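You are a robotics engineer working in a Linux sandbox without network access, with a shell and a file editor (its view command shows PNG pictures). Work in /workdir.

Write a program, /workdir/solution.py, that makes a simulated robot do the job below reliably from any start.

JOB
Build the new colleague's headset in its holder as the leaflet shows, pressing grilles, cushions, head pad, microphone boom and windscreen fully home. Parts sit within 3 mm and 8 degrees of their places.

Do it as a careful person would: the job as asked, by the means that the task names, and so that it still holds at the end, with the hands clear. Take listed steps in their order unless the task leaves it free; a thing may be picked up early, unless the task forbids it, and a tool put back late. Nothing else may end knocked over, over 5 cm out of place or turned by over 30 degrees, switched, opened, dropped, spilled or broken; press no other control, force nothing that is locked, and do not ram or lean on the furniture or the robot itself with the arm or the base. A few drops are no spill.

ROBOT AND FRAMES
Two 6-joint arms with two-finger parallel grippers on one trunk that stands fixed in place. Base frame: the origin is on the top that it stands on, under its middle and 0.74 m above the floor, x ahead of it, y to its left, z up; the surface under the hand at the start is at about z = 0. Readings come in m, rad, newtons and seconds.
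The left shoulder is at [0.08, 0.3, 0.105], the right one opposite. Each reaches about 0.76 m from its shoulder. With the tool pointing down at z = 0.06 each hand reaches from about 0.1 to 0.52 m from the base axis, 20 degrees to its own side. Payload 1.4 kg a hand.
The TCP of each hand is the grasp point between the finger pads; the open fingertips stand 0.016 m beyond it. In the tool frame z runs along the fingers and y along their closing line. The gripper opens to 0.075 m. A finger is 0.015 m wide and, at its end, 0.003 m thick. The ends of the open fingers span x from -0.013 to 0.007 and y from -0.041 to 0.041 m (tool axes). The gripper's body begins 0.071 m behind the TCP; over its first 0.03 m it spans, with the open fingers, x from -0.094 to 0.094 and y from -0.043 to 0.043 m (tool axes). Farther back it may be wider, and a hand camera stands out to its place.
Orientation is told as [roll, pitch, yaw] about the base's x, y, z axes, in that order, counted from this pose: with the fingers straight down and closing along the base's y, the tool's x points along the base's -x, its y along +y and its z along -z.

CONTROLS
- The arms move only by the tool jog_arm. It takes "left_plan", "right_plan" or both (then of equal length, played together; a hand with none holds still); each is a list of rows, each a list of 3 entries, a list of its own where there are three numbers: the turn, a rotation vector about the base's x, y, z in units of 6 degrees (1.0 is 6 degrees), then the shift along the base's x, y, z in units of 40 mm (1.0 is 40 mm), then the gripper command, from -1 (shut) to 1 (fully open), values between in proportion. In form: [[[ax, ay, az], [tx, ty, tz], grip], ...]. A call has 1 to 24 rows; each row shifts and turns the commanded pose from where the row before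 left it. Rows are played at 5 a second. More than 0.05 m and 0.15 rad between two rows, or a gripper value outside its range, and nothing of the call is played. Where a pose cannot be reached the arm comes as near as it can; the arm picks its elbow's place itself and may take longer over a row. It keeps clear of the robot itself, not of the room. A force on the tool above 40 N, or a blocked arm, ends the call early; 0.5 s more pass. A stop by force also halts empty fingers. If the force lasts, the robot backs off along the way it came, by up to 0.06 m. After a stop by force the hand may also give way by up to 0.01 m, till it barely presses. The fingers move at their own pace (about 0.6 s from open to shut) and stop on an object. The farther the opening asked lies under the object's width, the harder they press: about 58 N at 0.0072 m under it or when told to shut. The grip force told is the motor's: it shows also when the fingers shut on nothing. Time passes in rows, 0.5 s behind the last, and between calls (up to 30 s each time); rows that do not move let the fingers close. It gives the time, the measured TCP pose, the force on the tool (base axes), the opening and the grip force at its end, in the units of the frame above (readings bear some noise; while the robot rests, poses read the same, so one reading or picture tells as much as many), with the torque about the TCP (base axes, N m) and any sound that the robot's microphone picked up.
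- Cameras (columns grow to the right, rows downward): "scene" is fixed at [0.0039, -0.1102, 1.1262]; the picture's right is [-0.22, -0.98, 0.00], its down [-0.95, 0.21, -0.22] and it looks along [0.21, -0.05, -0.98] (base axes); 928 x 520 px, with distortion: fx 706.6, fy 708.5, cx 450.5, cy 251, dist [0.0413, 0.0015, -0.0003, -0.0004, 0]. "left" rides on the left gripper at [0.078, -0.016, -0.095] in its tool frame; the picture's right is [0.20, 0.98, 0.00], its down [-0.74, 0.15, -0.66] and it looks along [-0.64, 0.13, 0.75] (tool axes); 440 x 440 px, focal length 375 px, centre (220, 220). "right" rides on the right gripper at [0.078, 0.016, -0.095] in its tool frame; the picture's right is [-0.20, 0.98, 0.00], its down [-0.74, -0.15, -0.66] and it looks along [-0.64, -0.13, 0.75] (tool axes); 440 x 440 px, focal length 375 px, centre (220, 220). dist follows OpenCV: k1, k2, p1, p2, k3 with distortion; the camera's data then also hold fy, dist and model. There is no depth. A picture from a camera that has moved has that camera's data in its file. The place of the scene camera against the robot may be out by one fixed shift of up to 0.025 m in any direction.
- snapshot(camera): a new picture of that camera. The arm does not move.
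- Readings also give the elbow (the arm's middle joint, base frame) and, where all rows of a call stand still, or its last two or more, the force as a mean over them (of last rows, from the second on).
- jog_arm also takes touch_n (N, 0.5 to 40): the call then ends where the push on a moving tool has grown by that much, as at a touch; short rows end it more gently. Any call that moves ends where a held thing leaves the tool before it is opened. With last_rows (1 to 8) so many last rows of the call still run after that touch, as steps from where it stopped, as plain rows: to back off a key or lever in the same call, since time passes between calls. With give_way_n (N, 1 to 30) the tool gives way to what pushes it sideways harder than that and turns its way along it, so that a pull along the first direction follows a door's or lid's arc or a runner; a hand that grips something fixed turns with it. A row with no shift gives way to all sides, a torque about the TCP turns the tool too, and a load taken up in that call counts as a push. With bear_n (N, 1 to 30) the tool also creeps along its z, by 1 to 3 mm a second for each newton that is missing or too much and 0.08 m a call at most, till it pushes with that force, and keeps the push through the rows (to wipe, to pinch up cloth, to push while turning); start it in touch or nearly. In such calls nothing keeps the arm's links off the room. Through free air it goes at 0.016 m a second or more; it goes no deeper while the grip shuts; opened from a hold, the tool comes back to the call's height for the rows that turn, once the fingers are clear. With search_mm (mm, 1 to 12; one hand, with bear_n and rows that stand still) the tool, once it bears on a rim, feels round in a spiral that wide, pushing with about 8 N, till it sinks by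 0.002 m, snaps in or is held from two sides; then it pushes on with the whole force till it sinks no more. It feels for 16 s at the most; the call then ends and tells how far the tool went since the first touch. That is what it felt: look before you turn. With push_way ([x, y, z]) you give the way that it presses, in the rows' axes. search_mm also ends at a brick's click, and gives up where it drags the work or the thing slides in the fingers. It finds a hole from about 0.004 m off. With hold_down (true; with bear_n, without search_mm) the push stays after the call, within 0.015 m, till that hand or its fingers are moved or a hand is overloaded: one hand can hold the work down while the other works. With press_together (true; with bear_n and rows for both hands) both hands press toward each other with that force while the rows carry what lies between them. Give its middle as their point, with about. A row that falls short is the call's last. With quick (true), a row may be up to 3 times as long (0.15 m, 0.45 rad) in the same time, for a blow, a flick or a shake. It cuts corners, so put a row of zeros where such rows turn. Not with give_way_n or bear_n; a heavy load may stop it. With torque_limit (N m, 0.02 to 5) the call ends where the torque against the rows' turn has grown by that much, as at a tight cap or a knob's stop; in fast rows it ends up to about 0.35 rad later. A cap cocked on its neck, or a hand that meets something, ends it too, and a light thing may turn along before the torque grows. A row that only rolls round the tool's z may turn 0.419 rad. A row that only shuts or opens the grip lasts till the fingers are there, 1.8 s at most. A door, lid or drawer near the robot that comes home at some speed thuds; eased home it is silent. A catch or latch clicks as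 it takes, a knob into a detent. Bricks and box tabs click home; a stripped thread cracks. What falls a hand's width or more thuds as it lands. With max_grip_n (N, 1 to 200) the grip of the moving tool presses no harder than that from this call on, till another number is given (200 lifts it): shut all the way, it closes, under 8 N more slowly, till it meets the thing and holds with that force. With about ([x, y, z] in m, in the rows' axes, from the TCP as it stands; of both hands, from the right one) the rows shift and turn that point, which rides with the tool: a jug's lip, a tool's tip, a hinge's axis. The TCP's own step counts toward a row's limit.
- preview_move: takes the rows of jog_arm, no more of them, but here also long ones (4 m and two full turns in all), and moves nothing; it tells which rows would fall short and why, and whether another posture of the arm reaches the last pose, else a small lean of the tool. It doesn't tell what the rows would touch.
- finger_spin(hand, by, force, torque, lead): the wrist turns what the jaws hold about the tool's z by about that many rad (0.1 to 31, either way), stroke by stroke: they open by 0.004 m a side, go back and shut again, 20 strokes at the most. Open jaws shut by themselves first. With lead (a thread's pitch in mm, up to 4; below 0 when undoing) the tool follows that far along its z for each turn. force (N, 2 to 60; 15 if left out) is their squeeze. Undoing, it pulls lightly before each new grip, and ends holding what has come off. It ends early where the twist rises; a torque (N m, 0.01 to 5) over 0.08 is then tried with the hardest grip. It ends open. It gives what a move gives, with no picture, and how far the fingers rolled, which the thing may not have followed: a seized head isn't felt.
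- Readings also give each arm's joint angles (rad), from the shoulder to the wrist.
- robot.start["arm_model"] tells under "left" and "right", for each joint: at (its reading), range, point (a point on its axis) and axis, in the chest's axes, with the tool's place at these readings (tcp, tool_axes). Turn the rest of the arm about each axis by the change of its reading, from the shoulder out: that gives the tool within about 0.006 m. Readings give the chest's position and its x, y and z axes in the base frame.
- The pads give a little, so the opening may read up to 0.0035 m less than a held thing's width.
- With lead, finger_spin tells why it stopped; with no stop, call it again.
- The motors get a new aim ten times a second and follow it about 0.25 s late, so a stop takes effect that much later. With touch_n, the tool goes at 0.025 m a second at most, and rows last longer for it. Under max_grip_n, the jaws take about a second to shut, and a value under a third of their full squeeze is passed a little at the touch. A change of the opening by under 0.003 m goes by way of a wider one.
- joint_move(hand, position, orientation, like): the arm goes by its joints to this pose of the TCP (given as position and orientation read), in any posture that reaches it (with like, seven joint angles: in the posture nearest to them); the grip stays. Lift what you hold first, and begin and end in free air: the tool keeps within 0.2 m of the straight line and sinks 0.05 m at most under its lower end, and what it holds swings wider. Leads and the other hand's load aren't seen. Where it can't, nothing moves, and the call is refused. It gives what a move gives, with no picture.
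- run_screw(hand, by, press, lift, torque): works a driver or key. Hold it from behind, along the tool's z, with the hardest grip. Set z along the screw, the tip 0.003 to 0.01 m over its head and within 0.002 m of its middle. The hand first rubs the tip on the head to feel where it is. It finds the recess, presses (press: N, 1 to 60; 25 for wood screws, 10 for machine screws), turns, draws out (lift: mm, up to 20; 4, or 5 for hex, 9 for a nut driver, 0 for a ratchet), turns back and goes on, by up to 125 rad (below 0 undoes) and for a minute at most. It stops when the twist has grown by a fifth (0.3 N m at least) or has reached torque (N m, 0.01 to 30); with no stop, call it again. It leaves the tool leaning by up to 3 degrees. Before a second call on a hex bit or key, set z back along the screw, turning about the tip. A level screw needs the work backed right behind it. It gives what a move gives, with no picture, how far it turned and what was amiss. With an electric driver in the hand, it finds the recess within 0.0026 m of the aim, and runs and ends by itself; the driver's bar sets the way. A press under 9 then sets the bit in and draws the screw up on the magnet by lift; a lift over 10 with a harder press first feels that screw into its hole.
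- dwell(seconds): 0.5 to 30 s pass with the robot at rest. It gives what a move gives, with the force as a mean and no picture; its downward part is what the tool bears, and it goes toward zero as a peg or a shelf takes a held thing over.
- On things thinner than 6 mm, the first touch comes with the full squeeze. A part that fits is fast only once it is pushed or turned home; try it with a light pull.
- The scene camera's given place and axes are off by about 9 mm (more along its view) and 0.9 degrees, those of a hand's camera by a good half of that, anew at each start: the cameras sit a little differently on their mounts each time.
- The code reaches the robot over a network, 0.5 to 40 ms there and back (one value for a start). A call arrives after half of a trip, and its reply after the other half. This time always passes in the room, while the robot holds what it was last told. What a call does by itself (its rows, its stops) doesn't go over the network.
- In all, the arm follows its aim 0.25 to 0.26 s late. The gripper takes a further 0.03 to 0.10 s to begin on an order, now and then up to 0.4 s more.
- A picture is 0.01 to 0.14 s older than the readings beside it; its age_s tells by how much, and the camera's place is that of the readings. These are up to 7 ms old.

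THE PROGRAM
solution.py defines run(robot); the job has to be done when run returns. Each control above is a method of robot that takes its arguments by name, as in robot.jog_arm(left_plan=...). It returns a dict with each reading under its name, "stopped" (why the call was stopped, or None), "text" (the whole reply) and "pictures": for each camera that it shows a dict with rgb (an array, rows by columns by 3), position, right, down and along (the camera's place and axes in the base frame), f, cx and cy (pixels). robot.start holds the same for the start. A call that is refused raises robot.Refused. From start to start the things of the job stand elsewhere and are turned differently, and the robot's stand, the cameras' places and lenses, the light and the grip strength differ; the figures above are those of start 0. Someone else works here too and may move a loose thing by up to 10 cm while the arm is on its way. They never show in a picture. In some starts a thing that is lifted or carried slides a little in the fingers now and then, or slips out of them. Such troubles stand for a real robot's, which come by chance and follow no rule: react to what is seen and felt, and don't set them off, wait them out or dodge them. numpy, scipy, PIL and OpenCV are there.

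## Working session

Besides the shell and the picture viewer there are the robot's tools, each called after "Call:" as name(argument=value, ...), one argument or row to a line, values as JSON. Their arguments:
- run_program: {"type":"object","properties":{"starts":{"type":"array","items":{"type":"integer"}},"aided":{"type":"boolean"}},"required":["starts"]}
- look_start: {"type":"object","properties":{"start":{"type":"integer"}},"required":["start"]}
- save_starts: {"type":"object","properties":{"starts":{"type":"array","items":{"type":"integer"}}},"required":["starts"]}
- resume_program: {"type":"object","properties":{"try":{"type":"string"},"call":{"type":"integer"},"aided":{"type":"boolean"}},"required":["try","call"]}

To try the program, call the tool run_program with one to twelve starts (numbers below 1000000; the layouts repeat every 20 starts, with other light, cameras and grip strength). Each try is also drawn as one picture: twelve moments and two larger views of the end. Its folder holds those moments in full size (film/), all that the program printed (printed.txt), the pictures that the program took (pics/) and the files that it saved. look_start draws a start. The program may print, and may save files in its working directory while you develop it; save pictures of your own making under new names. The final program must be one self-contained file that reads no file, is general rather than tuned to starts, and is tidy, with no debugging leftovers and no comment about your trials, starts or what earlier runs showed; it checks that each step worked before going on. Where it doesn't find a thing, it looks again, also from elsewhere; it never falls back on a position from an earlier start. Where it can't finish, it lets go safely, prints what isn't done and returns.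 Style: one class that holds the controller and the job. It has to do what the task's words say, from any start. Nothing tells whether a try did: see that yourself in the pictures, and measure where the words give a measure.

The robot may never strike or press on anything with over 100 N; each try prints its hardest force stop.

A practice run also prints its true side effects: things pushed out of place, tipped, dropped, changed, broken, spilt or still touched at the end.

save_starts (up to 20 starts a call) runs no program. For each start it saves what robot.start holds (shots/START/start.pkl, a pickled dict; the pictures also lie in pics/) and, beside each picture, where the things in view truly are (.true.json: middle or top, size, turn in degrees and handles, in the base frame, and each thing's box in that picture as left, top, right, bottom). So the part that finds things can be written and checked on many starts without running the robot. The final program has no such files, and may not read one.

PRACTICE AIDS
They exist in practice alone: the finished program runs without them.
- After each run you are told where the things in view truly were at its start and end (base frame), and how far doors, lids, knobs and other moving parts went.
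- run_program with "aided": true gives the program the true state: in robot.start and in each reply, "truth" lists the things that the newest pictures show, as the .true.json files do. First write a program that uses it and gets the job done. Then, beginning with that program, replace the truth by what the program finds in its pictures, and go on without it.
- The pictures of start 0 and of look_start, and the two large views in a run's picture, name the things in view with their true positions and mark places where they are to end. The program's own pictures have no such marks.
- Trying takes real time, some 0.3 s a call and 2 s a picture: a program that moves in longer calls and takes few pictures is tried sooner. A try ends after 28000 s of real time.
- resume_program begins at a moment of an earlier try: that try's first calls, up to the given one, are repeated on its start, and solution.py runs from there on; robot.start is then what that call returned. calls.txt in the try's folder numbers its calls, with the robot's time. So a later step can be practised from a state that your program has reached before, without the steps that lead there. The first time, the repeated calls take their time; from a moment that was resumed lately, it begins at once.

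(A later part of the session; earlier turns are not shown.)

```bash
cd /workdir && cat src/3_pictures.py
```

```text
# ---------------------------------------------------------------- pictures

def view_of(picture):
    axes = Rotation.from_matrix(np.c_[picture["right"], picture["down"], picture["along"]]).as_matrix()
    rgb = picture["rgb"].astype(np.float32)
    return Record(rgb=rgb, f=np.array([picture["f"], picture.get("fy", picture["f"])]),
                  centre=np.array([picture["cx"], picture["cy"]]) - 0.5, k=picture.get("dist", [0])[0],
                  camera=pose(picture["position"], axes), hidden=np.zeros(rgb.shape[:2], bool), colours=None)


def pixels(view, points):
    """Pixels of points given in the camera's frame."""
    u = points[..., :2] / np.maximum(points[..., 2:], 0.01)
    return u * (1 + view.k * np.minimum((u * u).sum(-1, keepdims=True), 1)) * view.f + view.centre


def grown(mask, by):
    return cv2.dilate(mask.astype(np.uint8), np.ones((2 * by + 1,) * 2, np.uint8)) > 0


def paint(view, shape, T):
    """Per pixel the highest layer of a shape that stands at T in the camera's frame."""
    image = np.zeros(view.hidden.shape, np.uint8)
    for p in sorted(shape, key=lambda p: p.layer):
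        seen = carry(T, p.points)
        if seen[:, 2].max() > 0.01:
            uv = np.clip(pixels(view, seen), -3000, 3000)
            cv2.fillConvexPoly(image, cv2.convexHull(np.int32(np.round(uv * 16))), int(p.layer), shift=4)
    return image


def colours(view):
    """Masks of the colours in a picture, judged against the bluish table around each pixel."""
    if view.colours is None:
        r, g, b = np.log(cv2.GaussianBlur(view.rgb, (0, 0), 0.7) + 6).transpose(2, 0, 1)
        mix = np.dstack([r - b, g - (r + b) / 2, (r + g + b) / 3])
        some = mix[::4, ::4][mix[::4, ::4, 2] >= min(3.9, mix[::4, ::4, 2].max())]
        table = np.median(some[some[:, 0] <= np.percentile(some[:, 0], 15)], 0)
        small = cv2.resize(mix - table, None, fx=0.25, fy=0.25, interpolation=cv2.INTER_AREA).astype(np.float32)
        around = np.zeros_like(small)
        for tolerance in (0.12, 0.07, 0.07, 0.07):
            weight = (abs(small - around) < (tolerance, 0.07, 0.7)).all(2).astype(np.float32)
            near, far = ([cv2.GaussianBlur(v, (0, 0), blur) for v in (small * weight[..., None], weight)] for blur in (4, 15))
            around = (near[0] + 0.05 * far[0]) / (near[1] + 0.05 * far[1] + 1e-5)[..., None]
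        warm, green, light = (mix - table - cv2.resize(around, mix.shape[1::-1])).transpose(2, 0, 1)
        masks = {"table": (abs(warm) < 0.11) & (abs(green) < 0.08) & (light > -0.7),
                 "green": green > 0.15, "blue": warm < -0.2, "dark": light < -0.4,
                 "orange": (warm > 0.65) & (green > -0.12 - 0.1 * warm), "red": (warm > 0.5) & (green < -0.12 - 0.1 * warm),
                 "grey": (warm > 0.11) & (warm < 0.55) & (abs(green) < 0.12) & (abs(light + 0.1) < 0.5),
                 "pale": (warm > 0.15) & (warm < 0.75) & (abs(green) < 0.12) & (light > -0.55)}
        masks["thing"] = ~masks["table"]
        masks["blue"] = ~grown(~grown(masks["blue"], 3), 3)
        view.colours = {**masks, **{"not " + k: ~v for k, v in masks.items()},
                        **{"near " + k: grown(masks[k], 1) for k in ("dark", "thing")}}
    return view.colours


def shows(view, colour, points):
    """For points in the base frame: 1 where the picture has this colour, 0 where not, NaN where it can't tell."""
    seen = (points - view.camera[:3, 3]) @ view.camera[:3, :3]
    uv = np.round(pixels(view, seen)).astype(int)
    u, v = np.moveaxis(np.clip(uv, 0, np.array(view.hidden.shape[::-1]) - 1), -1, 0)
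    blind = (u != uv[..., 0]) | (v != uv[..., 1]) | (seen[..., 2] < 0.03) | view.hidden[v, u]
    return np.where(blind, np.nan, colours(view)[colour][v, u])


def match(view, marks, places, least, unseen=0.5, top=0.0):
    """How well a picture shows marks at places (rows of x, y, z, yaw); what falls under least gets 0.
    What should lie around a thing is, behind it, looked for over its top."""
    score, live, eye = np.ones(len(places)), np.arange(len(places)), view.camera[:3, 3]
    for colour, points in marks:
        x, y, z, yaw = places[live].T[..., None]
        c, s, (px, py, pz) = np.cos(yaw), np.sin(yaw), points.T * MM
        px, py = c * px - s * py, s * px + c * py
        if top and colour.startswith(("table", "not")):
            pz = np.where(px * (x - eye[0]) + py * (y - eye[1]) > 0, top, pz)
        seen = shows(view, colour, np.stack([x + px, y + py, z + pz], -1))
        share = np.nan_to_num(seen, nan=unseen).mean(1)
        score[live] *= np.nan_to_num(seen, nan=0.85).mean(1) ** 2 if colour == "table" else share
        live = live[score[live] >= least]
    return score * (score >= least)


def peaks(places, score, radius):
    """The separate best places, each as the mean of the nearly as good ones around it, with its score."""
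    places, score, found = places[score > 0], score[score > 0], []
    while len(score):
        best = score.argmax()
        off = places - places[best]
        off[:, 3] = (off[:, 3] + np.pi) % (2 * np.pi) - np.pi
        near = np.hypot(*off[:, :2].T) < radius
        x, y, z, yaw = places[best] + off[near & (score > 0.9 * score[best]) & (abs(off[:, 3]) < 0.4)].mean(0)
        found.append((flat(x, y, yaw, z), score[best]))
        places, score = places[~near], score[~near]
    return found


def spot(view, marks, cells, yaws, least, z=0.0, top=0.0):
    """The poses where a picture shows these marks. The first mark is looked for over the given cells."""
    colour, points = marks[0]
    key = points.mean(0) * MM
    cells = cells[shows(view, "thing" if len(yaws) == 1 else colour, cells + (z + key[2]) * UP + (
        points[0] * MM - key) * (len(yaws) == 1)) == 1]
    places = (cells[:, None] - carry(spun(2, yaws), [key * (1, 1, 0)])[:, 0] + z * UP).reshape(-1, 3)
    places = np.c_[places, np.tile(yaws, len(cells))]
    return peaks(places, match(view, marks, places, least, top=top), 0.035)


def spot_parts(view, kind, cells, least):
    long = kind.size[0] > 2 * kind.size[1]
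    if long:
        cells = cells[np.nansum(shows(view, "table", cells[:, None] + ring(32, count=4) * MM), 1) >= 2]
    return spot(view, kind.marks, cells, kind.yaws if long else np.zeros(1), least, kind.rest, kind.size[2] - kind.rest)


# ---------------------------------------------------------------- fitting outlines

AROUND = np.r_[[(0, 0, 0)], ring(3.5, count=6)] * MM


def outline(view, shape, T):
    """Visible points on the outlines of a shape at T in the camera's frame, with their outward normals."""
    eye = inverse(T)[:3, 3]
    shape = [p for p in shape if p.facing is None or
             np.dot(p.facing[0], eye - p.points[0]) > p.facing[1] * np.linalg.norm(eye - p.points[0])]
    found = [np.zeros((0, 9))]
    for p in shape:
        seen = carry(T, p.points)
        if p.tone is None or seen[:, 2].min() < 0.015:
            continue
        uv = pixels(view, seen)
        a = cv2.convexHull(uv.astype(np.float32), returnPoints=False).ravel()
        b = np.roll(a, -1)
        run = uv[b] - uv[a]
        length = np.hypot(*run.T) + 1e-9
        ends = np.cumsum(length)
        s = np.arange(1.5, min(ends[-1], 4000), 3)
        k = np.searchsorted(ends, s)
        t = 1 - (ends[k] - s) / length[k]
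        t = (t * seen[a[k], 2] / (t * seen[a[k], 2] + (1 - t) * seen[b[k], 2]))[:, None]
        found.append(np.c_[p.points[a[k]] * (1 - t) + p.points[b[k]] * t, run[k, ::-1] * (1, -1) / length[k, None],
                           np.tile((*TONES[p.tone], p.layer), (len(k), 1))])
    found = np.vstack(found)
    uv = pixels(view, carry(T, found[:, :3]))
    inside = ((uv > 4) & (uv < np.array(view.hidden.shape[::-1]) - 5)).all(1)
    found, uv, layers = found[inside], uv[inside], paint(view, shape, T)
    inner, outer = (tuple(np.int32(np.round(uv + side * found[:, 3:5])).T[::-1]) for side in (-1, 2))
    found = found[(layers[inner] <= found[:, 8]) & (layers[outer] < found[:, 8]) & ~view.hidden[inner]]
    return Record(points=found[:, :3], normal=found[:, 3:5], tone=found[:, 5:8])


def nearest_edges(view, uv, edge, width):
    """For each outline point the offset along its normal to the likeliest edge in the picture, and its worth."""
    reach = int(np.clip(2.5 * width, 3, 30))
    s = np.arange(-2 * reach - 5, 2 * reach + 6) / 2
    across = (uv[:, None] + s[None, :, None] * edge.normal[:, None]).astype(np.float32)
    along = (edge.normal[:, None, ::-1] * (1, -1)).astype(np.float32)
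    colour = sum(cv2.remap(view.rgb, across + k * along, None, cv2.INTER_LINEAR, borderMode=cv2.BORDER_REPLICATE)
                 for k in (-1, 0, 1)) / 3
    glossy = (edge.tone == TONES["blue"]).all(1)
    colour[glossy] = grey_opening(colour[glossy], (1, 9, 1))  # wipes out thin highlights
    tone = np.einsum("nsc,nc->ns", np.log(colour + 10), edge.tone)
    gate = np.where(edge.tone.any(1)[:, None], np.clip((tone[:, :-10] - tone[:, 10:]) / 0.2, 0, 1), 0.7)
    level = (colour[:, :-10] + colour[:, 10:]).mean(2) / 2 + 25
    slope, s = np.linalg.norm(colour[:, 6:-4] - colour[:, 4:-6], axis=2) / level, s[6:-6]
    left, mid, right = slope[:, :-2], slope[:, 1:-1], slope[:, 2:]
    worth = (mid >= left) * (mid > right) * gate[:, 1:-1] * mid ** 2 / (mid ** 2 + 0.12 ** 2)
    best = (worth * np.sqrt(mid) * np.exp(-0.5 * (s / width) ** 2)).argmax(1)
    left, mid, right, worth = (v[np.arange(len(best)), best] for v in (left, mid, right, worth))
    return s[best] + np.clip(0.25 * (right - left) / np.maximum(2 * mid - left - right, 1e-6), -.5, .5), worth


def fit(view, shape, guess, prior, start, widths):
    """Fits a shape's outline to a picture, in the camera's frame. prior is the covariance of a nudge of guess,
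    widths are the rounds' search widths in pixels. Gives the pose, what the picture tells of it and the
    share of the outline that lies on edges."""
    T, stiffness = start, np.linalg.inv(prior)
    for width in widths:
        edge = outline(view, shape, T)
        if len(edge.points) < 12:
            return Record(pose=T, information=np.zeros((6, 6)), support=0.0, count=0, surprise=0.0)
        lever = edge.points @ T[:3, :3].T
        seen = lever + T[:3, 3]
        across = edge.normal * view.f / seen[:, 2:]
        pull = np.c_[across, -(across * seen[:, :2]).sum(1) / seen[:, 2]]
        J = np.c_[pull, np.cross(lever, pull)]
        offset, worth = nearest_edges(view, pixels(view, seen), edge, width)
        away, step = step_between(guess, T), np.zeros(6)
        for scale in (width, 0.7 * width, 0.5 * width):
            weight = worth / (1 + ((offset - J @ step) / scale) ** 2) ** 2 / (2 + width ** 2)
            information = J.T @ (J * weight[:, None])
            step = np.linalg.solve(information + stiffness, J.T @ (weight * offset) - stiffness @ away)
        T = nudge(T, step)
    hit = worth * np.exp(-0.5 * ((offset - J @ step) / 0.8) ** 2)
    return Record(pose=T, information=information, support=hit.sum() / (len(hit) + 8), count=len(hit),
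                  surprise=(away + step) @ stiffness @ (away + step))


def edge_doubt(view, shape, T):
    """The covariance that edges lying a little off give to the fitted pose of a shape near T."""
    points = carry(T, np.vstack([p.points for p in shape]))
    ray, radius = points.mean(0), np.linalg.norm(np.ptp(points, axis=0)) / 3
    share = 0.3 * np.linalg.norm(ray) / view.f[0] / radius
    return spread(0.00015, share) + np.outer(*[np.r_[ray * share, 0, 0, 0]] * 2)


def best_fit(view, shape, guess, prior, starts, first_width):
    """The best fit from several starting poses."""
    widths = np.geomspace(max(first_width, 2), 1.3, 3 + int(first_width / 3))
    found = max((fit(view, shape, guess, prior, start, widths) for start in starts), key=lambda f: f.support)
    return fit(view, shape, guess, prior, found.pose, (1.2, 1.2))


def free_fit(view, shape, T, doubt, first_width):
    """Fits a shape near T in the base frame, where the covariance doubt is given too."""
    back = inverse(view.camera)
    axes = np.kron(np.eye(2), back[:3, :3])
    return best_fit(view, shape, back @ T, axes @ doubt @ axes.T, [back @ T], first_width)


def laid_flat(view, T, height):
    """A pose in the camera's frame as the level pose at this height that looks the same."""
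    T, eye = view.camera @ T, view.camera[:3, 3]
    return flat(*(eye + (T[:3, 3] - eye) * (height - eye[2]) / (T[2, 3] - eye[2]))[:2], heading(T), height)


def fit_part(view, kind, T):
    """Fits a part that was spotted at T, whichever way it is turned. Its score also asks for table around it."""
    def tried(start):
        found = free_fit(view, kind.shape, start, spread((0.006, 0.006, 0.004), (0.03, 0.03, 0.3)),
                         0.004 * view.f[0] / distance(view.camera, T))
        body = paint(view, kind.shape, found.pose) > 0
        around = grown(body, 4) & ~grown(body, 2) & ~view.hidden
        table, apart = (colours(view)[c][around].sum() / (around.sum() + 1) for c in ("table", "not " + kind.marks[0][0]))
        found.score = found.support * apart * (1 + table) / 2 * (found.count + 8) / (found.count + 20)
        found.shown = np.isfinite(shows(view, "table", carry(view.camera @ found.pose, part_balls(kind)[:, :3]))).mean()
        found.shown *= (body & ~view.hidden).sum() / (body.sum() + 1)
        return found

    fits = [tried(T @ spun(2, yaw)) for yaw in ([0] if kind.size[0] > 2 * kind.size[1] else kind.yaws)]
    best = max(fits, key=lambda f: f.score)
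    if 0.12 < best.support < 0.55:
        fits += map(tried, shifted(laid_flat(view, best.pose, kind.rest), 2 * AROUND))
    return max(fits, key=lambda f: f.score)
```

```bash
cd /workdir && cat src/4_control.py
```

```text
# ---------------------------------------------------------------- the controller and the job

OPEN = 0.075
FRICTION = np.array([5, 10, 9, 6, 6, 7]) * 1e-3  # rad by which each joint trails its aim
STIFFNESS = np.array([80, 80, 80, 10, 10, 10])  # N m per rad
JOINT_SETS = np.arange(1, 64)[:, None] >> np.arange(6) & 1
PARKED = np.array([-1.0, -0.45, 1.9, 1.25, np.pi / 2, 0])
LOOKOUTS = np.array([PARKED, [-1.6, -0.2, 1.6, 1.25, np.pi / 2, -1.9], [0.2, -0.4, 1.5, 1.5, 1.75, -1.9]])

# The estimate holds for each arm its joints' offsets, their sag per metre of lever, their wander from posture to
# posture, their backlash since the last move and a nudge of its camera; then nudges of the holder and the part at hand.
OFFSET, SAG, WANDER, BACKLASH, MOUNT = np.arange(30).reshape(5, 6)
HOLDER, PART = 60 + np.arange(12).reshape(2, 6)
ARM_DOUBT = np.r_[[25] * 6, [0, 20, 20, 50, 50, 50], [2.5] * 6, [2.5, 1, 1, 1.3, 1.5, 1.5], [5] * 3, [10] * 3] * 1e-3

CELL = 0.004
TABLE_GRID = (260, 420)
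TABLE = box(*[(np.arange(count) - first) * CELL for count, first in zip(TABLE_GRID, (40, 210))], (0,))


class HeadsetBuilder:
    """Finds the holder and the parts, calibrates the arms by what their cameras see, and builds the headset."""

    def __init__(self, robot):
        self.robot, self.reading = robot, robot.start
        self.arms = [self.new_arm("left", -1, 0), self.new_arm("right", 1, 30)]
        self.x = np.zeros(72)
        self.P = np.diag(np.r_[ARM_DOUBT, ARM_DOUBT, np.zeros(12)] ** 2)
        self.holder_anchor = self.part_anchor = self.leaflet = self.scene_eye = None
        self.loose, self.mounted, self.shunned = [], [], []
        self.snaps = self.pops = 0
        self.bare, self.odds = np.zeros(len(TABLE), bool), np.ones(len(TABLE))
        self.random = np.random.default_rng(0)

    def new_arm(self, name, side, first):
        eye = Rotation.from_matrix([[-0.2018 * side, -0.7395, -0.6422], [0.9794, -0.1524 * side, -0.1323 * side],
                                    [0, -0.6557, 0.755]]).as_matrix()
        arm = Record(name=name, side=side, first=first, eye=pose((0.078, 0.016 * side, -0.095), eye), grip=OPEN,
                     model=arm_model(self.reading["arm_model"][name], self.reading["chest position"]),
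                     held=None, calibrated=False, lag=0.7 * FRICTION, barred=[])
        arm.aim, arm.parked = self.joints(arm), arm_balls(arm.model, side, PARKED)
        return arm

    # ------------------------------------------------------------ where things are

    def joints(self, arm):
        return np.array(self.reading[arm.name + "_joint angles"])[JOINTS]

    def width(self, arm):
        return self.reading[arm.name + "_gripper_width"]

    def holds(self, arm, kind):
        return -0.005 < self.width(arm) - kind.width < 0.0015

    def other(self, arm):
        return self.arms[arm is self.arms[0]]

    def bend(self, arm, q, x):
        """By how much the joints truly stand beyond their readings."""
        own = x[..., arm.first:]
        lever = forward(arm.model, q).jacobian[..., 2, :]
        return own[..., OFFSET] + own[..., WANDER] + own[..., BACKLASH] + own[..., SAG] * lever

    def tool(self, arm, x=None):
        q = self.joints(arm)
        read = pose(self.reading[arm.name + "_position"],
                    Rotation.from_euler("xyz", self.reading[arm.name + "_orientation"]).as_matrix()) @ DOWN
        bent = q + self.bend(arm, q, self.x if x is None else x)
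        return nudge(read, step_between(forward(arm.model, q).tool, forward(arm.model, bent).tool))

    def eye(self, arm, x):
        return nudge(arm.eye, x[..., arm.first + MOUNT])

    def camera(self, arm, x):
        return self.tool(arm, x) @ self.eye(arm, x)

    def holder(self, x=None):
        return nudge(self.holder_anchor, (self.x if x is None else x)[..., HOLDER])

    def part(self, x=None):
        """The pose of the part at hand: in the tool's frame while it is held, else in the base frame."""
        return nudge(self.part_anchor, (self.x if x is None else x)[..., PART])

    def solve(self, arm, T):
        """The joint readings that truly put the tool at T, and their room to the limits."""
        q, room = backward(arm.model, T, self.x[arm.first + OFFSET])
        return q + self.x[arm.first + OFFSET] - self.bend(arm, q, self.x), room

    def forget(self, states, doubt):
        self.x[states], self.P[states], self.P[:, states] = 0, 0, 0
        self.P[np.ix_(states, states)] = doubt

    def loosen(self, states, doubt):
        self.P[np.ix_(states, states)] += doubt

    def expect(self, pose_of, blur):
        """A pose that follows from the estimate, how it changes with it, and its covariance with blur added."""
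        poses = pose_of(self.x + 1e-5 * np.eye(len(self.x) + 1, len(self.x), -1))
        slope = step_between(poses[0], poses[1:]).T / 1e-5
        return Record(pose=poses[0], slope=slope, doubt=slope @ self.P @ slope.T + blur)

    def learn(self, view, shape, seen_as, states, slack, least=0.25, starts=None):
        """Fits a shape that should stand at seen_as(x) in the camera's frame, and corrects the estimate by it.
        Where it fits poorly, it is sought farther around, as if these states had changed (by the covariance slack)."""
        blur = edge_doubt(view, shape, seen_as(self.x))
        expected, tight = self.expect(seen_as, blur), self.P.copy()
        found = best_fit(view, shape, expected.pose, expected.doubt, [expected.pose], 4)
        if found.support < 0.52 or starts is not None:
            self.loosen(states, slack)
            wide = self.expect(seen_as, blur)
            other = best_fit(view, shape, wide.pose, wide.doubt, shifted(wide.pose, AROUND) if starts is None else starts, 7)
            if other.support > max(found.support + 0.03 + 7 / (other.count + 8), least + 0.05) and other.count > 0.6 * found.count:
                expected, found = wide, other
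            else:
                self.P = tight
        if found.support < least:
            return False
        before = self.x.copy()
        for _ in range(2):
            gain = self.P @ expected.slope.T @ np.linalg.inv(expected.doubt)
            self.x = before + gain @ (step_between(expected.pose, found.pose) + expected.slope @ (self.x - before))
            doubt, expected = expected.doubt, self.expect(seen_as, blur)
        self.P -= gain @ (doubt - np.linalg.inv(np.linalg.inv(doubt) + found.information)) @ gain.T
        return True

    # ------------------------------------------------------------ keeping clear

    def solids(self, without=None, frame=True, parts=True):
        """What the arms must not meet. The headset's frame and the loose parts, or one of them, may be left out."""
        found = TRUNK + [solid(flat(*arm.model.point[0, :2]), FOOT_PLATE * MM) for arm in self.arms]
        found += [part_solid(p.kind, p.pose) for p in self.loose if parts and p is not without and p.sure]
        if self.holder_anchor is not None:
            H = self.holder()
            found.append(solid(H @ pose((0.0668, 0, 0)), (0.205, 0.2, 0.06)))
            found += [solid(H @ pose((0.066, y, 0)), (0.03, 0.05, 0.016)) for y in (-0.1, 0.1)]
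            found += [part_solid(s.kind, H @ s.seat) for s in self.mounted]
            if frame:
                found += [solid(H @ pose((0.063, 0, 0.041)), (0.185, 0.166, 0.022), 0.03),
                          solid(H @ pose((-0.036, CUP * MM, 0.037)), (0.022, 0.015, 0.014))]
            foot, width = (flat(0.2, 0), 0.7) if self.leaflet is None else (self.leaflet, 0.44)
            found.append(solid(H @ foot @ LEAFLET_FACE @ pose((0.08, 0, 0.14)), (0.17, width, 0.34)))
        return found

    def clearance(self, arm, q, opening, solids, floor, load=None):
        """For rows of joint readings, with the other arm parked: the least room (m) around the arm, its fingers
        and their load, and the height of the fingers and the load over the floor."""
        state = forward(arm.model, q + self.bend(arm, q, self.x))
        fingers, body = hand_balls(arm.side, opening)
        fingers = fingers if load is None else np.r_[fingers, load]
        hand = np.r_[fingers, body]
        centres, (links, link_radii) = carry(state.tool, hand[:, :3]), link_balls(state.points)
        own = np.linalg.norm(centres[:, :, None] - links[:, None, :6], axis=-1) - hand[:, 3:] - link_radii[:6]
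        centres, radii = np.concatenate([centres, links[:, 5:]], 1), np.r_[hand[:, 3], link_radii[5:]]
        heights = centres[..., 2] - radii
        radii[len(fingers):] += 0.008
        others, other_radii = self.other(arm).parked
        apart = np.linalg.norm(centres[:, len(fingers):, None] - others, axis=-1) - radii[len(fingers):, None] - other_radii
        room = np.min([(gaps(solids, centres) - radii).min(1), own.min((1, 2)) - 0.008, apart.min((1, 2)) - 0.02,
                       gaps(TRUNK, links[:, 7:9]).min(1) - 0.08, heights[:, len(fingers):].min(1) - 0.007], 0)
        return room, heights[:, :len(fingers)].min(1) - floor

    def load(self, arm):
        if arm.held is not None:
            balls = part_balls(arm.held)
            return np.c_[carry(self.part(), balls[:, :3]), balls[:, 3]]

    def rate(self, arm, T, opening, solids, floor=0.001, load=None):
        """The cost of tool poses: low where joints and hand have room, infinite where they can't be taken."""
        q, play = self.solve(arm, T.reshape(-1, 4, 4))
        cost, ok = np.full(len(q), np.inf), play > 0.04
        if ok.any():
            room, height = self.clearance(arm, q[ok], opening, solids, floor, load)
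            crowded = np.clip(1 - room / 0.012, 0, 1) ** 2 + 0.5 * np.clip(1 - play[ok] / 0.2, 0, 1) ** 2
            cost[ok] = np.where((room > 0.001) & (height > 0), crowded, np.inf)
        failed = sum(np.exp(-np.square((q - posture) / 0.2).sum(1)) for posture in arm.barred)
        return (cost + np.where(failed < 1.3, failed, np.inf)).reshape(T.shape[:-2])

    def effort(self, arm, T):
        return np.linalg.norm((self.solve(arm, T)[0] - self.joints(arm)) * (1, 1, 1, 0.6, 0.6, 0.4), axis=-1)

    def route(self, arm, goal):
        """Joint postures that lead to a goal with room all the way, or None."""
        ends = np.array([self.joints(arm), goal])
        tools = forward(arm.model, ends).tool
        lifted, play = backward(arm.model, np.vstack([shifted(tools, z * UP) for z in (0.02, 0.045, 0.08, 0.13)]))
        share = self.random.uniform(-0.1, 1.1, (30, 1))
        vias = np.tile(PARKED, (30, 1)) + self.random.normal(0, 0.25, (30, 6))
        vias[:, [0, 5]] = (ends[0] * (1 - share) + ends[1] * share)[:, [0, 5]]
        nodes = np.vstack([ends, lifted[play > 0.02], np.clip(vias, *(arm.model.limits + (0.05, -0.05)).T)])
        lengths = np.linalg.norm((nodes[:, None] - nodes) * (1, 1, 1, 0.6, 0.6, 0.4), axis=-1) + 0.02
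        solids, load, opening = self.solids(), self.load(arm), max(self.width(arm), arm.grip)

        def margin(q):
            return np.minimum(*self.clearance(arm, q, opening, solids, 0.02, load))

        def blocked(a, b):
            q = np.linspace(nodes[a], nodes[b], 2 + int(lengths[a, b] / 0.03))
            allowed = at_ends - 0.002 + 0.2 * distance(forward(arm.model, q).tool[:, None], tools)
            return (margin(q) < np.minimum(allowed.min(1), 0.012)).any()

        at_ends = margin(ends)
        while True:
            total, toward = dijkstra(lengths, indices=1, return_predecessors=True)
            if not np.isfinite(total[0]):
                return None
            path = [0]
            while path[-1] != 1:
                path.append(toward[path[-1]])
            cut = [(a, b) for a, b in zip(path, path[1:]) if blocked(a, b)]
            if not cut:
                return nodes[path]
            for a, b in cut:
                lengths[a, b] = lengths[b, a] = np.inf

    # ------------------------------------------------------------ moving

    def listen(self, reply):
        """Counts the catches that snap in and those that pop out again."""
        self.snaps += reply.get("heard", "").count("snap")
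        self.pops += reply.get("heard", "").count("pop")

    def play(self, arm, aims, touching=False, **options):
        """Leads the aims of an arm's joints through these values, a row each. False if it was stopped.
        Raises InterruptedError if the held part leaves the fingers."""
        path = forward(arm.model, np.vstack([arm.aim, aims])).tool
        rows, before, whole = [], self.joints(arm), True
        for s in step_between(path[:-1], path[1:]):
            count = 1 + int(max(np.linalg.norm(s[:3]) / 0.045, np.linalg.norm(s[3:]) / 0.14))
            rows += [[list(s[3:] / count / (6 * DEG)), list(s[:3] / count / 0.04), 2 * arm.grip / OPEN - 1]] * count
        while rows and whole:
            self.reading = self.robot.jog_arm(**{arm.name + "_plan": rows[:24]}, **options)
            whole = not self.reading["stopped"] and not any("out of reach" in key for key in self.reading)
            self.listen(self.reading)
            rows = rows[24:]
        q = self.joints(arm)
        if not whole and not self.reading["stopped"]:
            arm.barred.append(aims[-1])
        arm.aim = np.array(aims[-1]) if whole else q
        free = np.linalg.norm(self.reading[arm.name + "_ft_force"]) < 4 or (abs(arm.aim - q) < 4 * FRICTION).all()
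        if free and not touching:
            arm.aim = q + np.clip(arm.aim - q, -1.5 * FRICTION, 1.5 * FRICTION)
        kept, wander = np.exp(-np.linalg.norm(q - before) / 1.5), arm.first + WANDER
        self.x[wander] *= kept
        self.P[wander] *= kept
        self.P[:, wander] *= kept
        self.P[wander, wander] += (1 - kept ** 2) * ARM_DOUBT[WANDER] ** 2
        self.forget(arm.first + BACKLASH, np.diag(ARM_DOUBT[BACKLASH] ** 2))
        if arm.held is not None and (not self.holds(arm, arm.held) or "left the tool" in str(self.reading["stopped"])):
            raise InterruptedError(arm)
        return whole

    def follow(self, arm, postures, speed=1.0):
        """Moves smoothly through joint postures."""
        q = np.vstack([np.linspace(a, b, 30) for a, b in zip(postures, postures[1:])])
        tools = forward(arm.model, q).tool
        steps = step_between(tools[:-1], tools[1:])
        rows = np.r_[0, np.cumsum(np.max([np.linalg.norm(steps[:, :3], axis=1) / 0.028, np.linalg.norm(steps[:, 3:], axis=1) / 0.09,
                                          abs(np.diff(q, axis=0)).max(1) / 0.1], 0))] / speed
        t = np.linspace(0, 1, 3 + int(rows[-1]))[1:]
        aims = np.stack([np.interp(rows[-1] * t * t * (3 - 2 * t), rows, angles) for angles in q.T], -1)
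        aims += FRICTION * np.clip((postures[-1] - postures[-2]) / 0.01, -1, 1)
        return self.play(arm, np.r_[aims, aims[-1:]])

    def move(self, arm, goal):
        """Takes an arm to a posture by a clear way. False if there is none."""
        postures = self.route(arm, goal)
        if postures is None and self.tool(arm)[2, 3] < 0.1 and self.lift(arm):
            postures = self.route(arm, goal)
        return postures is not None and self.follow(arm, postures, 1.0 if arm.held is None else 0.7)

    def travel(self, arm, T):
        """Takes the tool to T, with the other arm out of the way. False if it doesn't get there."""
        self.park(self.other(arm))
        goal, play = self.solve(arm, T)
        return play > 0 and self.move(arm, goal)

    def park(self, arm):
        if not any(abs(self.joints(arm) - PARKED).max() < 0.1 or self.move(arm, PARKED) for _ in range(4)):
            raise RuntimeError(f"the {arm.name} arm finds no clear way back")

    def lift(self, arm):
        return self.steer(arm, shifted(self.tool(arm), 0.04 * UP))

    def missing(self, arm, T):
        """The joint steps that bring the tool from where it is to T."""
        return self.solve(arm, T)[0] - self.solve(arm, self.tool(arm))[0]

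    def steer(self, arm, T, pace=0.012):
        """A short, straight move to T, pace metres a row, that makes up for the joints' friction."""
        q, need = self.joints(arm), self.missing(arm, T)
        way = np.sign(need) * (abs(need) > 0.002)
        end = np.where(way == 0, arm.aim, way * np.maximum(way * (q + need) + FRICTION, way * (arm.aim + 0.7 * need)))
        count = 1 + int(max(distance(self.tool(arm), T) / pace, abs(need).max() / 0.07))
        return self.play(arm, end - np.r_[np.linspace(1, 0, count + 1)[1:], 0][:, None] * need * abs(way))

    def trim(self, arm, T, point, way, across, along):
        """Moves those joints that best bring a point of the tool to where it is at T. A joint that sticks can't
        make small steps, so it backs away and comes anew. True if the point lies within the tolerances already."""
        q, now = self.joints(arm), self.tool(arm)
        J = forward(arm.model, q).jacobian
        J[:3] += np.cross(J[3:], now[:3, :3] @ point, axis=0)
        scale = np.diag([1 / across] * 3 + [1 / (0.018 + 10 * across)] * 3)
        scale[:3, :3] += np.outer(way, way) * (1 / along - 1 / across)
        error = scale @ step_between(now @ pose(point), T @ pose(point))
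        if np.linalg.norm(error) < 1:
            return True
        A = scale @ J * JOINT_SETS[:, None]
        steps = np.linalg.solve(A.mT @ A + 400 * np.eye(6), A.mT @ error[:, None])
        best = (((error[:, None] - A @ steps) ** 2).sum((1, 2)) + ((0.002 * A) ** 2).sum((1, 2))).argmin()
        moved, side = JOINT_SETS[best], np.where(way @ J[:3] < -0.03, -1, 1)
        end = np.where(moved, q + steps[best, :, 0] + side * arm.lag, arm.aim)
        back = end - moved * side * (2 * FRICTION + 0.008)
        if self.play(arm, [back, back, back, end, end], touching=True):
            arm.lag += 0.4 * moved * (np.clip(side * (end - self.joints(arm)), 0, 1.5 * FRICTION) - arm.lag)
        return False

    def set_grip(self, arm, opening, **options):
        arm.grip = float(np.clip(opening, 0, OPEN))
        self.play(arm, [arm.aim] * 3, touching=True, **options)

    def press(self, arm, T, point, force):
        """Moves toward T and lets a point of the tool push with this force against what holds it back."""
        q, need, lever = self.joints(arm), self.missing(arm, T), self.tool(arm)[:3, :3] @ point
        need = need + forward(arm.model, q).jacobian.T @ np.r_[force, np.cross(lever, force)] / STIFFNESS
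        end = np.where(abs(need) > 0.003, q + need + np.sign(need) * FRICTION, arm.aim)
        rows = 3 + int(abs(end - arm.aim).max() / 0.02)
        return self.play(arm, np.r_[np.linspace(arm.aim, end, rows)[1:], [end]], touching=True)

    def relax(self, arm):
        """Takes the push off the tool."""
        self.play(arm, np.linspace(arm.aim, self.joints(arm), 4)[1:], touching=True)

    def feel_table(self, arm):
        """Lets the open fingertips touch the table and corrects the estimate by that. False if they meet something else."""
        corners = TIPS + box((-0.006, 0.006), (self.width(arm) / 2 + 0.001) * np.array([-1, 1]), (0,))
        tip = corners[carry(self.tool(arm), corners)[:, 2].argmin()]
        self.press(arm, shifted(self.tool(arm), -(carry(self.tool(arm), [tip])[0, 2] + 0.003) * UP), tip, -1.5 * UP)
        expected = self.expect(lambda x: self.tool(arm, x) @ pose(tip), spread(0.0004, 0))
        height, slope, doubt = expected.pose[2, 3] + 0.0005, expected.slope[2], expected.doubt[2, 2]
        if height < 0.006:
            gain = self.P @ slope / doubt
            self.x -= gain * height
            self.P -= np.outer(gain, gain) * doubt
        self.relax(arm)
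        return height < 0.006
```

```bash
cd /workdir && cat src/5_seeing.py
```

```text
    # ------------------------------------------------------------ seeing

    def picture(self, camera):
        reply = self.robot.snapshot(camera=camera)
        self.listen(reply)
        return view_of(reply["pictures"][camera])

    def overview(self, view=None):
        """A picture of the whole table, with the arms blanked out."""
        view = view or self.picture("scene")
        if self.scene_eye is not None:
            view.camera = self.holder() @ self.scene_eye
        view.hidden = self.arms_in(view)
        return view

    def look(self, arm):
        """A picture from a hand, with its own fingers blanked out."""
        view = self.picture(arm.name)
        self.blank_fingers(arm, view)
        return view

    def blank_fingers(self, arm, view):
        view.camera = self.camera(arm, self.x)
        view.hidden = grown(paint(view, finger_shape(self.width(arm)), inverse(self.eye(arm, self.x))), 3)

    def outlooks(self, arm, point, span, yaws=np.radians(ANY_TURN[::2])):
        """Tool poses from which the camera sees a point, and their cost: low for a steep, free view from about this far."""
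        R = (spun(2, yaws)[:, None] @ spun(1, np.radians([20, 0, -20, -40, -60])) @ DOWN).reshape(-1, 1, 4, 4)
        spans, ray = span * np.array([0.8, 1, 1.3, 1.7, 2.2]), np.array([0, -0.17, 0.985])
        T = (pose(point) @ R @ pose(-carry(arm.eye, np.outer(spans, ray)))).reshape(-1, 4, 4)
        cameras, solids = T @ arm.eye, self.solids()
        sight = np.linspace(cameras[:, :3, 3], point, 12, axis=1)[:, :-2]
        links, radii = link_balls(forward(arm.model, self.solve(arm, T)[0]).points)
        own = np.linalg.norm(sight[:, :, None] - links[:, None, :8], axis=-1) - radii[:8]
        others = np.linalg.norm(sight[:, :, None] - self.other(arm).parked[0], axis=-1) - self.other(arm).parked[1]
        covered = np.min([own.min(2), others.min(2), gaps(solids, sight)], 0).min(1) < 0.003
        return T, (self.rate(arm, T, OPEN, solids, 0.04, self.load(arm)) + 3 * (1 + cameras[:, 2, :3] @ ray) + 3 * covered
                   + 2 * abs(np.log(distance(cameras, pose(point)) / span)) + 0.1 * self.effort(arm, T)
                   + self.random.uniform(0, 0.2, len(T)))

    def look_from(self, arm, poses, cost):
        """A picture from the cheapest of these tool poses that the arm gets to, or None."""
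        for best in cost.argsort()[:4]:
            if np.isfinite(cost[best]) and self.travel(arm, poses[best]):
                return self.look(arm)

    def arms_in(self, view, arm=None):
        """Where a picture shows the arms. arm is the one whose camera took it."""
        mask = np.zeros(view.hidden.shape, np.uint8)
        for other in self.arms:
            q = self.joints(other)
            centres, radii = arm_balls(other.model, other.side, q + self.bend(other, q, self.x))
            for centre, radius in list(zip(carry(inverse(view.camera), centres), radii))[:7 if other is arm else None]:
                if centre[2] > 0.06:
                    u, v = np.clip(pixels(view, centre), -3000, 3000)
                    cv2.circle(mask, (int(u), int(v)), int(0.8 * radius * view.f[0] / centre[2]), 1, -1)
        return mask > 0

    def blank_known(self, view, arm=None):
        """The view with the robot, the holder and the leaflet blanked out too. The arms' foot plates count as table."""
        back, masks = inverse(view.camera), dict(colours(view))
        shape = PLATE_SHAPE + self.assembly() + ([] if self.leaflet is None else placed(LEAFLET_SHAPE, self.leaflet))
        known = paint(view, placed(shape, self.holder()) + [piece(lathe([(50, 0), (50, 60)]), None, 1)], back) > 0
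        plates = [piece(box(*np.outer(FOOT_PLATE, (-0.5, 0.5))) + a.model.point[0] * (1, 1, 0) / MM, None, 1) for a in self.arms]
        plates = (paint(view, plates, back) > 0) & masks["dark"]
        masks.update({"table": masks["table"] | plates, "not dark": masks["not dark"] | plates, "dark": masks["dark"] & ~plates})
        hidden = view.hidden | known | (arm is not None and self.arms_in(view, arm))
        return Record(**{**vars(view), "colours": masks, "hidden": hidden})

    def blank_before(self, view, kind, T):
        """The view with those pieces of the headset blanked out that may hide a part at T."""
        H = self.holder()
        T, eye = inverse(H) @ T, (inverse(H) @ view.camera)[:3, 3]
        toward = (eye - T[:3, 3]) * (1, 1, 0)
        foot, nose = carry(T, np.vstack([p.points for p in kind.shape]))[:, 2].min(), carry(T, [kind.nose])[0]
        front = [p for p in self.assembly() + CUP_WALLS if p.points[:, 2].max() > foot
                 and (p.points.mean(0) - nose) @ toward > 0.006 * np.linalg.norm(toward)]
        return Record(**{**vars(view), "hidden": view.hidden | grown(paint(view, front, inverse(view.camera) @ H), 4)})

    def assembly(self):
        """The shape of the headset as far as it is built."""
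        shape = frame_shape()
        for side in (-1, 1):
            inside = [s for s in self.mounted if np.allclose(s.seat[:2, 3], (0, side * CUP * MM))]
            shape += cup_shape(side, len(inside) + bool(inside))
            shape += placed(inside[-1].kind.shape, inside[-1].seat, 8) if inside else []
        for s in self.mounted:
            shape += placed(s.kind.shape, s.seat, 8) if s.seat[0, 3] else []
        return shape

    def spot_holder(self, view, cells, yaws):
        """The holder's pose in the camera's frame if a picture shows it, else None."""
        for T, _ in spot(view, HOLDER_MARKS, cells, yaws, 0.05)[:5]:
            width = 0.012 * view.f[0] / distance(view.camera, T)
            found = free_fit(view, PLATE_SHAPE + self.assembly(), T, spread((0.02, 0.02, 0.015), (0.04, 0.04, 0.1)), width)
            if found.support > 0.4 and found.count > 100:
                return found.pose

    def see_holder(self, arm, view):
        """Corrects the estimate by the headset in a hand's picture, looking farther around where it doesn't fit."""
        def seen_as(x):
            return inverse(self.camera(arm, x)) @ self.holder(x)

        shape, slack = self.assembly(), spread((0.0012, 0.0012, 0), (0, 0, 0.01))
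        seen = self.learn(view, shape, seen_as, HOLDER, slack, 0.38 if arm.held is None else 0.25)
        if not seen and arm.held is None:
            around = carry(self.holder(), box(np.arange(0.01, 0.17, 0.005), np.arange(-0.08, 0.08, 0.005), (0,)))
            start = self.spot_holder(view, around, heading(self.holder()) + np.radians(np.arange(-16, 17, 4)))
            seen = start is not None and self.learn(view, shape, seen_as, HOLDER, slack, 0.3, [start])
        view.camera = self.camera(arm, self.x)
        return seen

    def see_fingers(self, arm, view):
        """Finds where the camera sits on the hand by the fingers' outlines, and blanks them out anew."""
        ends = Record(**{**vars(view), "hidden": np.indices(view.hidden.shape)[0] >= 340})
        tips = inverse(self.eye(arm, self.x)) @ pose(box(*[(-0.006, 0, 0.006)] * 3))
        seen = self.learn(ends, finger_shape(self.width(arm)), lambda x: inverse(self.eye(arm, x)), arm.first + MOUNT, 0, 0.35, tips)
        self.blank_fingers(arm, view)
        return seen

    def calibrate(self, arm):
        """Learns an arm's errors from its fingers and from the holder, seen from several sides."""
        arm.calibrated = True
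        radial = np.arctan2(*(self.holder()[:2, 3] - arm.model.point[0, :2])[::-1])
        seen = np.zeros(2, int)
        for x, span, roll, arm.grip in ((0.05, 0.27, 0, OPEN), (0.03, 0.2, -70, 0.02), (0.03, 0.2, 70, 0.045), (0.01, 0.15, 0, OPEN)):
            point, yaws = carry(self.holder(), [(x, 0, 0.04)])[0], radial + np.radians([-20, 0, 20]) + roll * DEG
            view = self.look_from(arm, *self.outlooks(arm, point, span, yaws))
            if view is not None:
                seen += self.see_fingers(arm, view), (found := self.see_holder(arm, view))
                if found:
                    self.survey(view, arm)
        return (seen >= (1, 2)).all()

    def see_leaflet(self, view):
        """Finds the leaflet behind the holder, in the holder's frame."""
        H = self.holder()
        yaws = heading(H) + np.radians(np.arange(-15, 16, 3))
        cells = carry(H, box(np.arange(0.17, 0.33, 0.008), np.arange(-0.3, 0.3, 0.01), (0,)))
        places = np.c_[np.repeat(cells, len(yaws), 0), np.tile(yaws, len(cells))]
        fits = [free_fit(view, LEAFLET_SHAPE, T, spread((0.03, 0.03, 0.002), (0.01, 0.02, 0.1)), 10)
                for T, _ in peaks(places, match(view, LEAFLET_MARKS, places, 0.02, 0.85), 0.035)[:8]]
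        best = max(fits, key=lambda f: f.support, default=None)
        if best is not None and best.support > 0.3:
            self.leaflet = inverse(H) @ laid_flat(view, best.pose, 0)

    def survey(self, view, arm=None):
        """Notes the loose parts and the bare table that a picture shows. What a hand's camera shows is
        checked by its outline; what the scene camera shows stays a hint."""
        view = self.blank_known(view, arm)
        table = shows(view, "table", TABLE)
        seen = ~np.isnan(table) & (np.linalg.norm(TABLE - view.camera[:3, 3], axis=1) < (0.55 if arm else 1.8))
        self.bare |= seen & (table == 1)
        self.odds = np.where(seen, 0.1 * self.odds if arm else np.minimum(self.odds, np.where(table == 1, 0.1, np.inf)), self.odds)
        found, fixtures = [], self.solids(parts=False)
        cells = TABLE[seen & (gaps(fixtures, TABLE + 0.008 * UP) > 0.004)]
        for kind in self.wanted():
            for T, score in spot_parts(view, kind, cells, 0.15 if arm else 0.4)[:4]:
                if arm is None:
                    found.append(Record(kind=kind, pose=T, score=score, sure=False))
                elif (fitted := fit_part(view, kind, T)).score * fitted.shown > 0.2:
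                    found.append(Record(kind=kind, pose=laid_flat(view, fitted.pose, kind.rest), score=fitted.score,
                                        sure=fitted.score > 0.35 and fitted.shown > 0.6))
        self.loose = [p for p in self.loose if not (shows(view, "table", carry(p.pose, ring(8, 2) * MM)) == 1).all()]
        found, kept = [p for p in found if gaps(fixtures, p.pose[:3, 3] * (1, 1, 0) + 0.012 * UP) > 0.0065], []
        for p in sorted(sorted(found, key=lambda p: -p.score) + self.loose, key=lambda p: not p.sure):
            if not any(distance(p.pose, o.pose) < 0.022 and (o.sure or o.kind is p.kind) for o in kept):
                kept.append(p)
        self.loose = kept

    def wanted(self):
        return [kind for kind in KINDS if any(s.kind is kind for s in STEPS[len(self.mounted):])]

    def find_holder(self, view):
        """Looks for the holder all over a picture. Gives its pose in the camera's frame, or None."""
        cells = box(np.arange(0.1, 0.65, 0.006), np.arange(-0.5, 0.5, 0.006), (0,))
        seen = self.spot_holder(view, cells, np.radians(np.arange(-90, 91, 5)))
        if seen is not None:
            self.holder_anchor = laid_flat(view, seen, 0)
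            self.forget(HOLDER, spread((0.025, 0.025, 0.0002), (0.0005, 0.0005, 0.04)))
        return seen

    def get_bearings(self):
        """Draws the arms back till the holder and the leaflet are found, and calibrates the arm that is to build."""
        scenes, seen = [self.overview(view_of(self.reading["pictures"]["scene"]))], None
        for posture in LOOKOUTS:
            for arm in self.arms:
                q = self.joints(arm)
                self.follow(arm, [q, np.r_[min(q[0] - 0.4, (q[0] + posture[0]) / 2), q[1:]], posture])
            scenes.insert(0, self.overview())
            for scene in scenes:
                seen = self.find_holder(scene) if seen is None else seen
            for arm in self.arms:
                if self.holder_anchor is None:
                    self.find_holder(self.look(arm))
            for scene in scenes:
                if self.holder_anchor is not None and self.leaflet is None:
                    self.see_leaflet(scene)
            if self.leaflet is not None:
                break
        if self.holder_anchor is None:
            raise RuntimeError("the holder wasn't found")
        self.prepare(self.arms[self.radii(self.holder()[:3, 3]).argmin()])
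        self.scene_eye = inverse(self.holder()) @ scenes[0].camera if seen is None else inverse(seen)
        for scene in scenes[::-1]:
            scene.camera = self.holder() @ self.scene_eye
            self.survey(scene)
```

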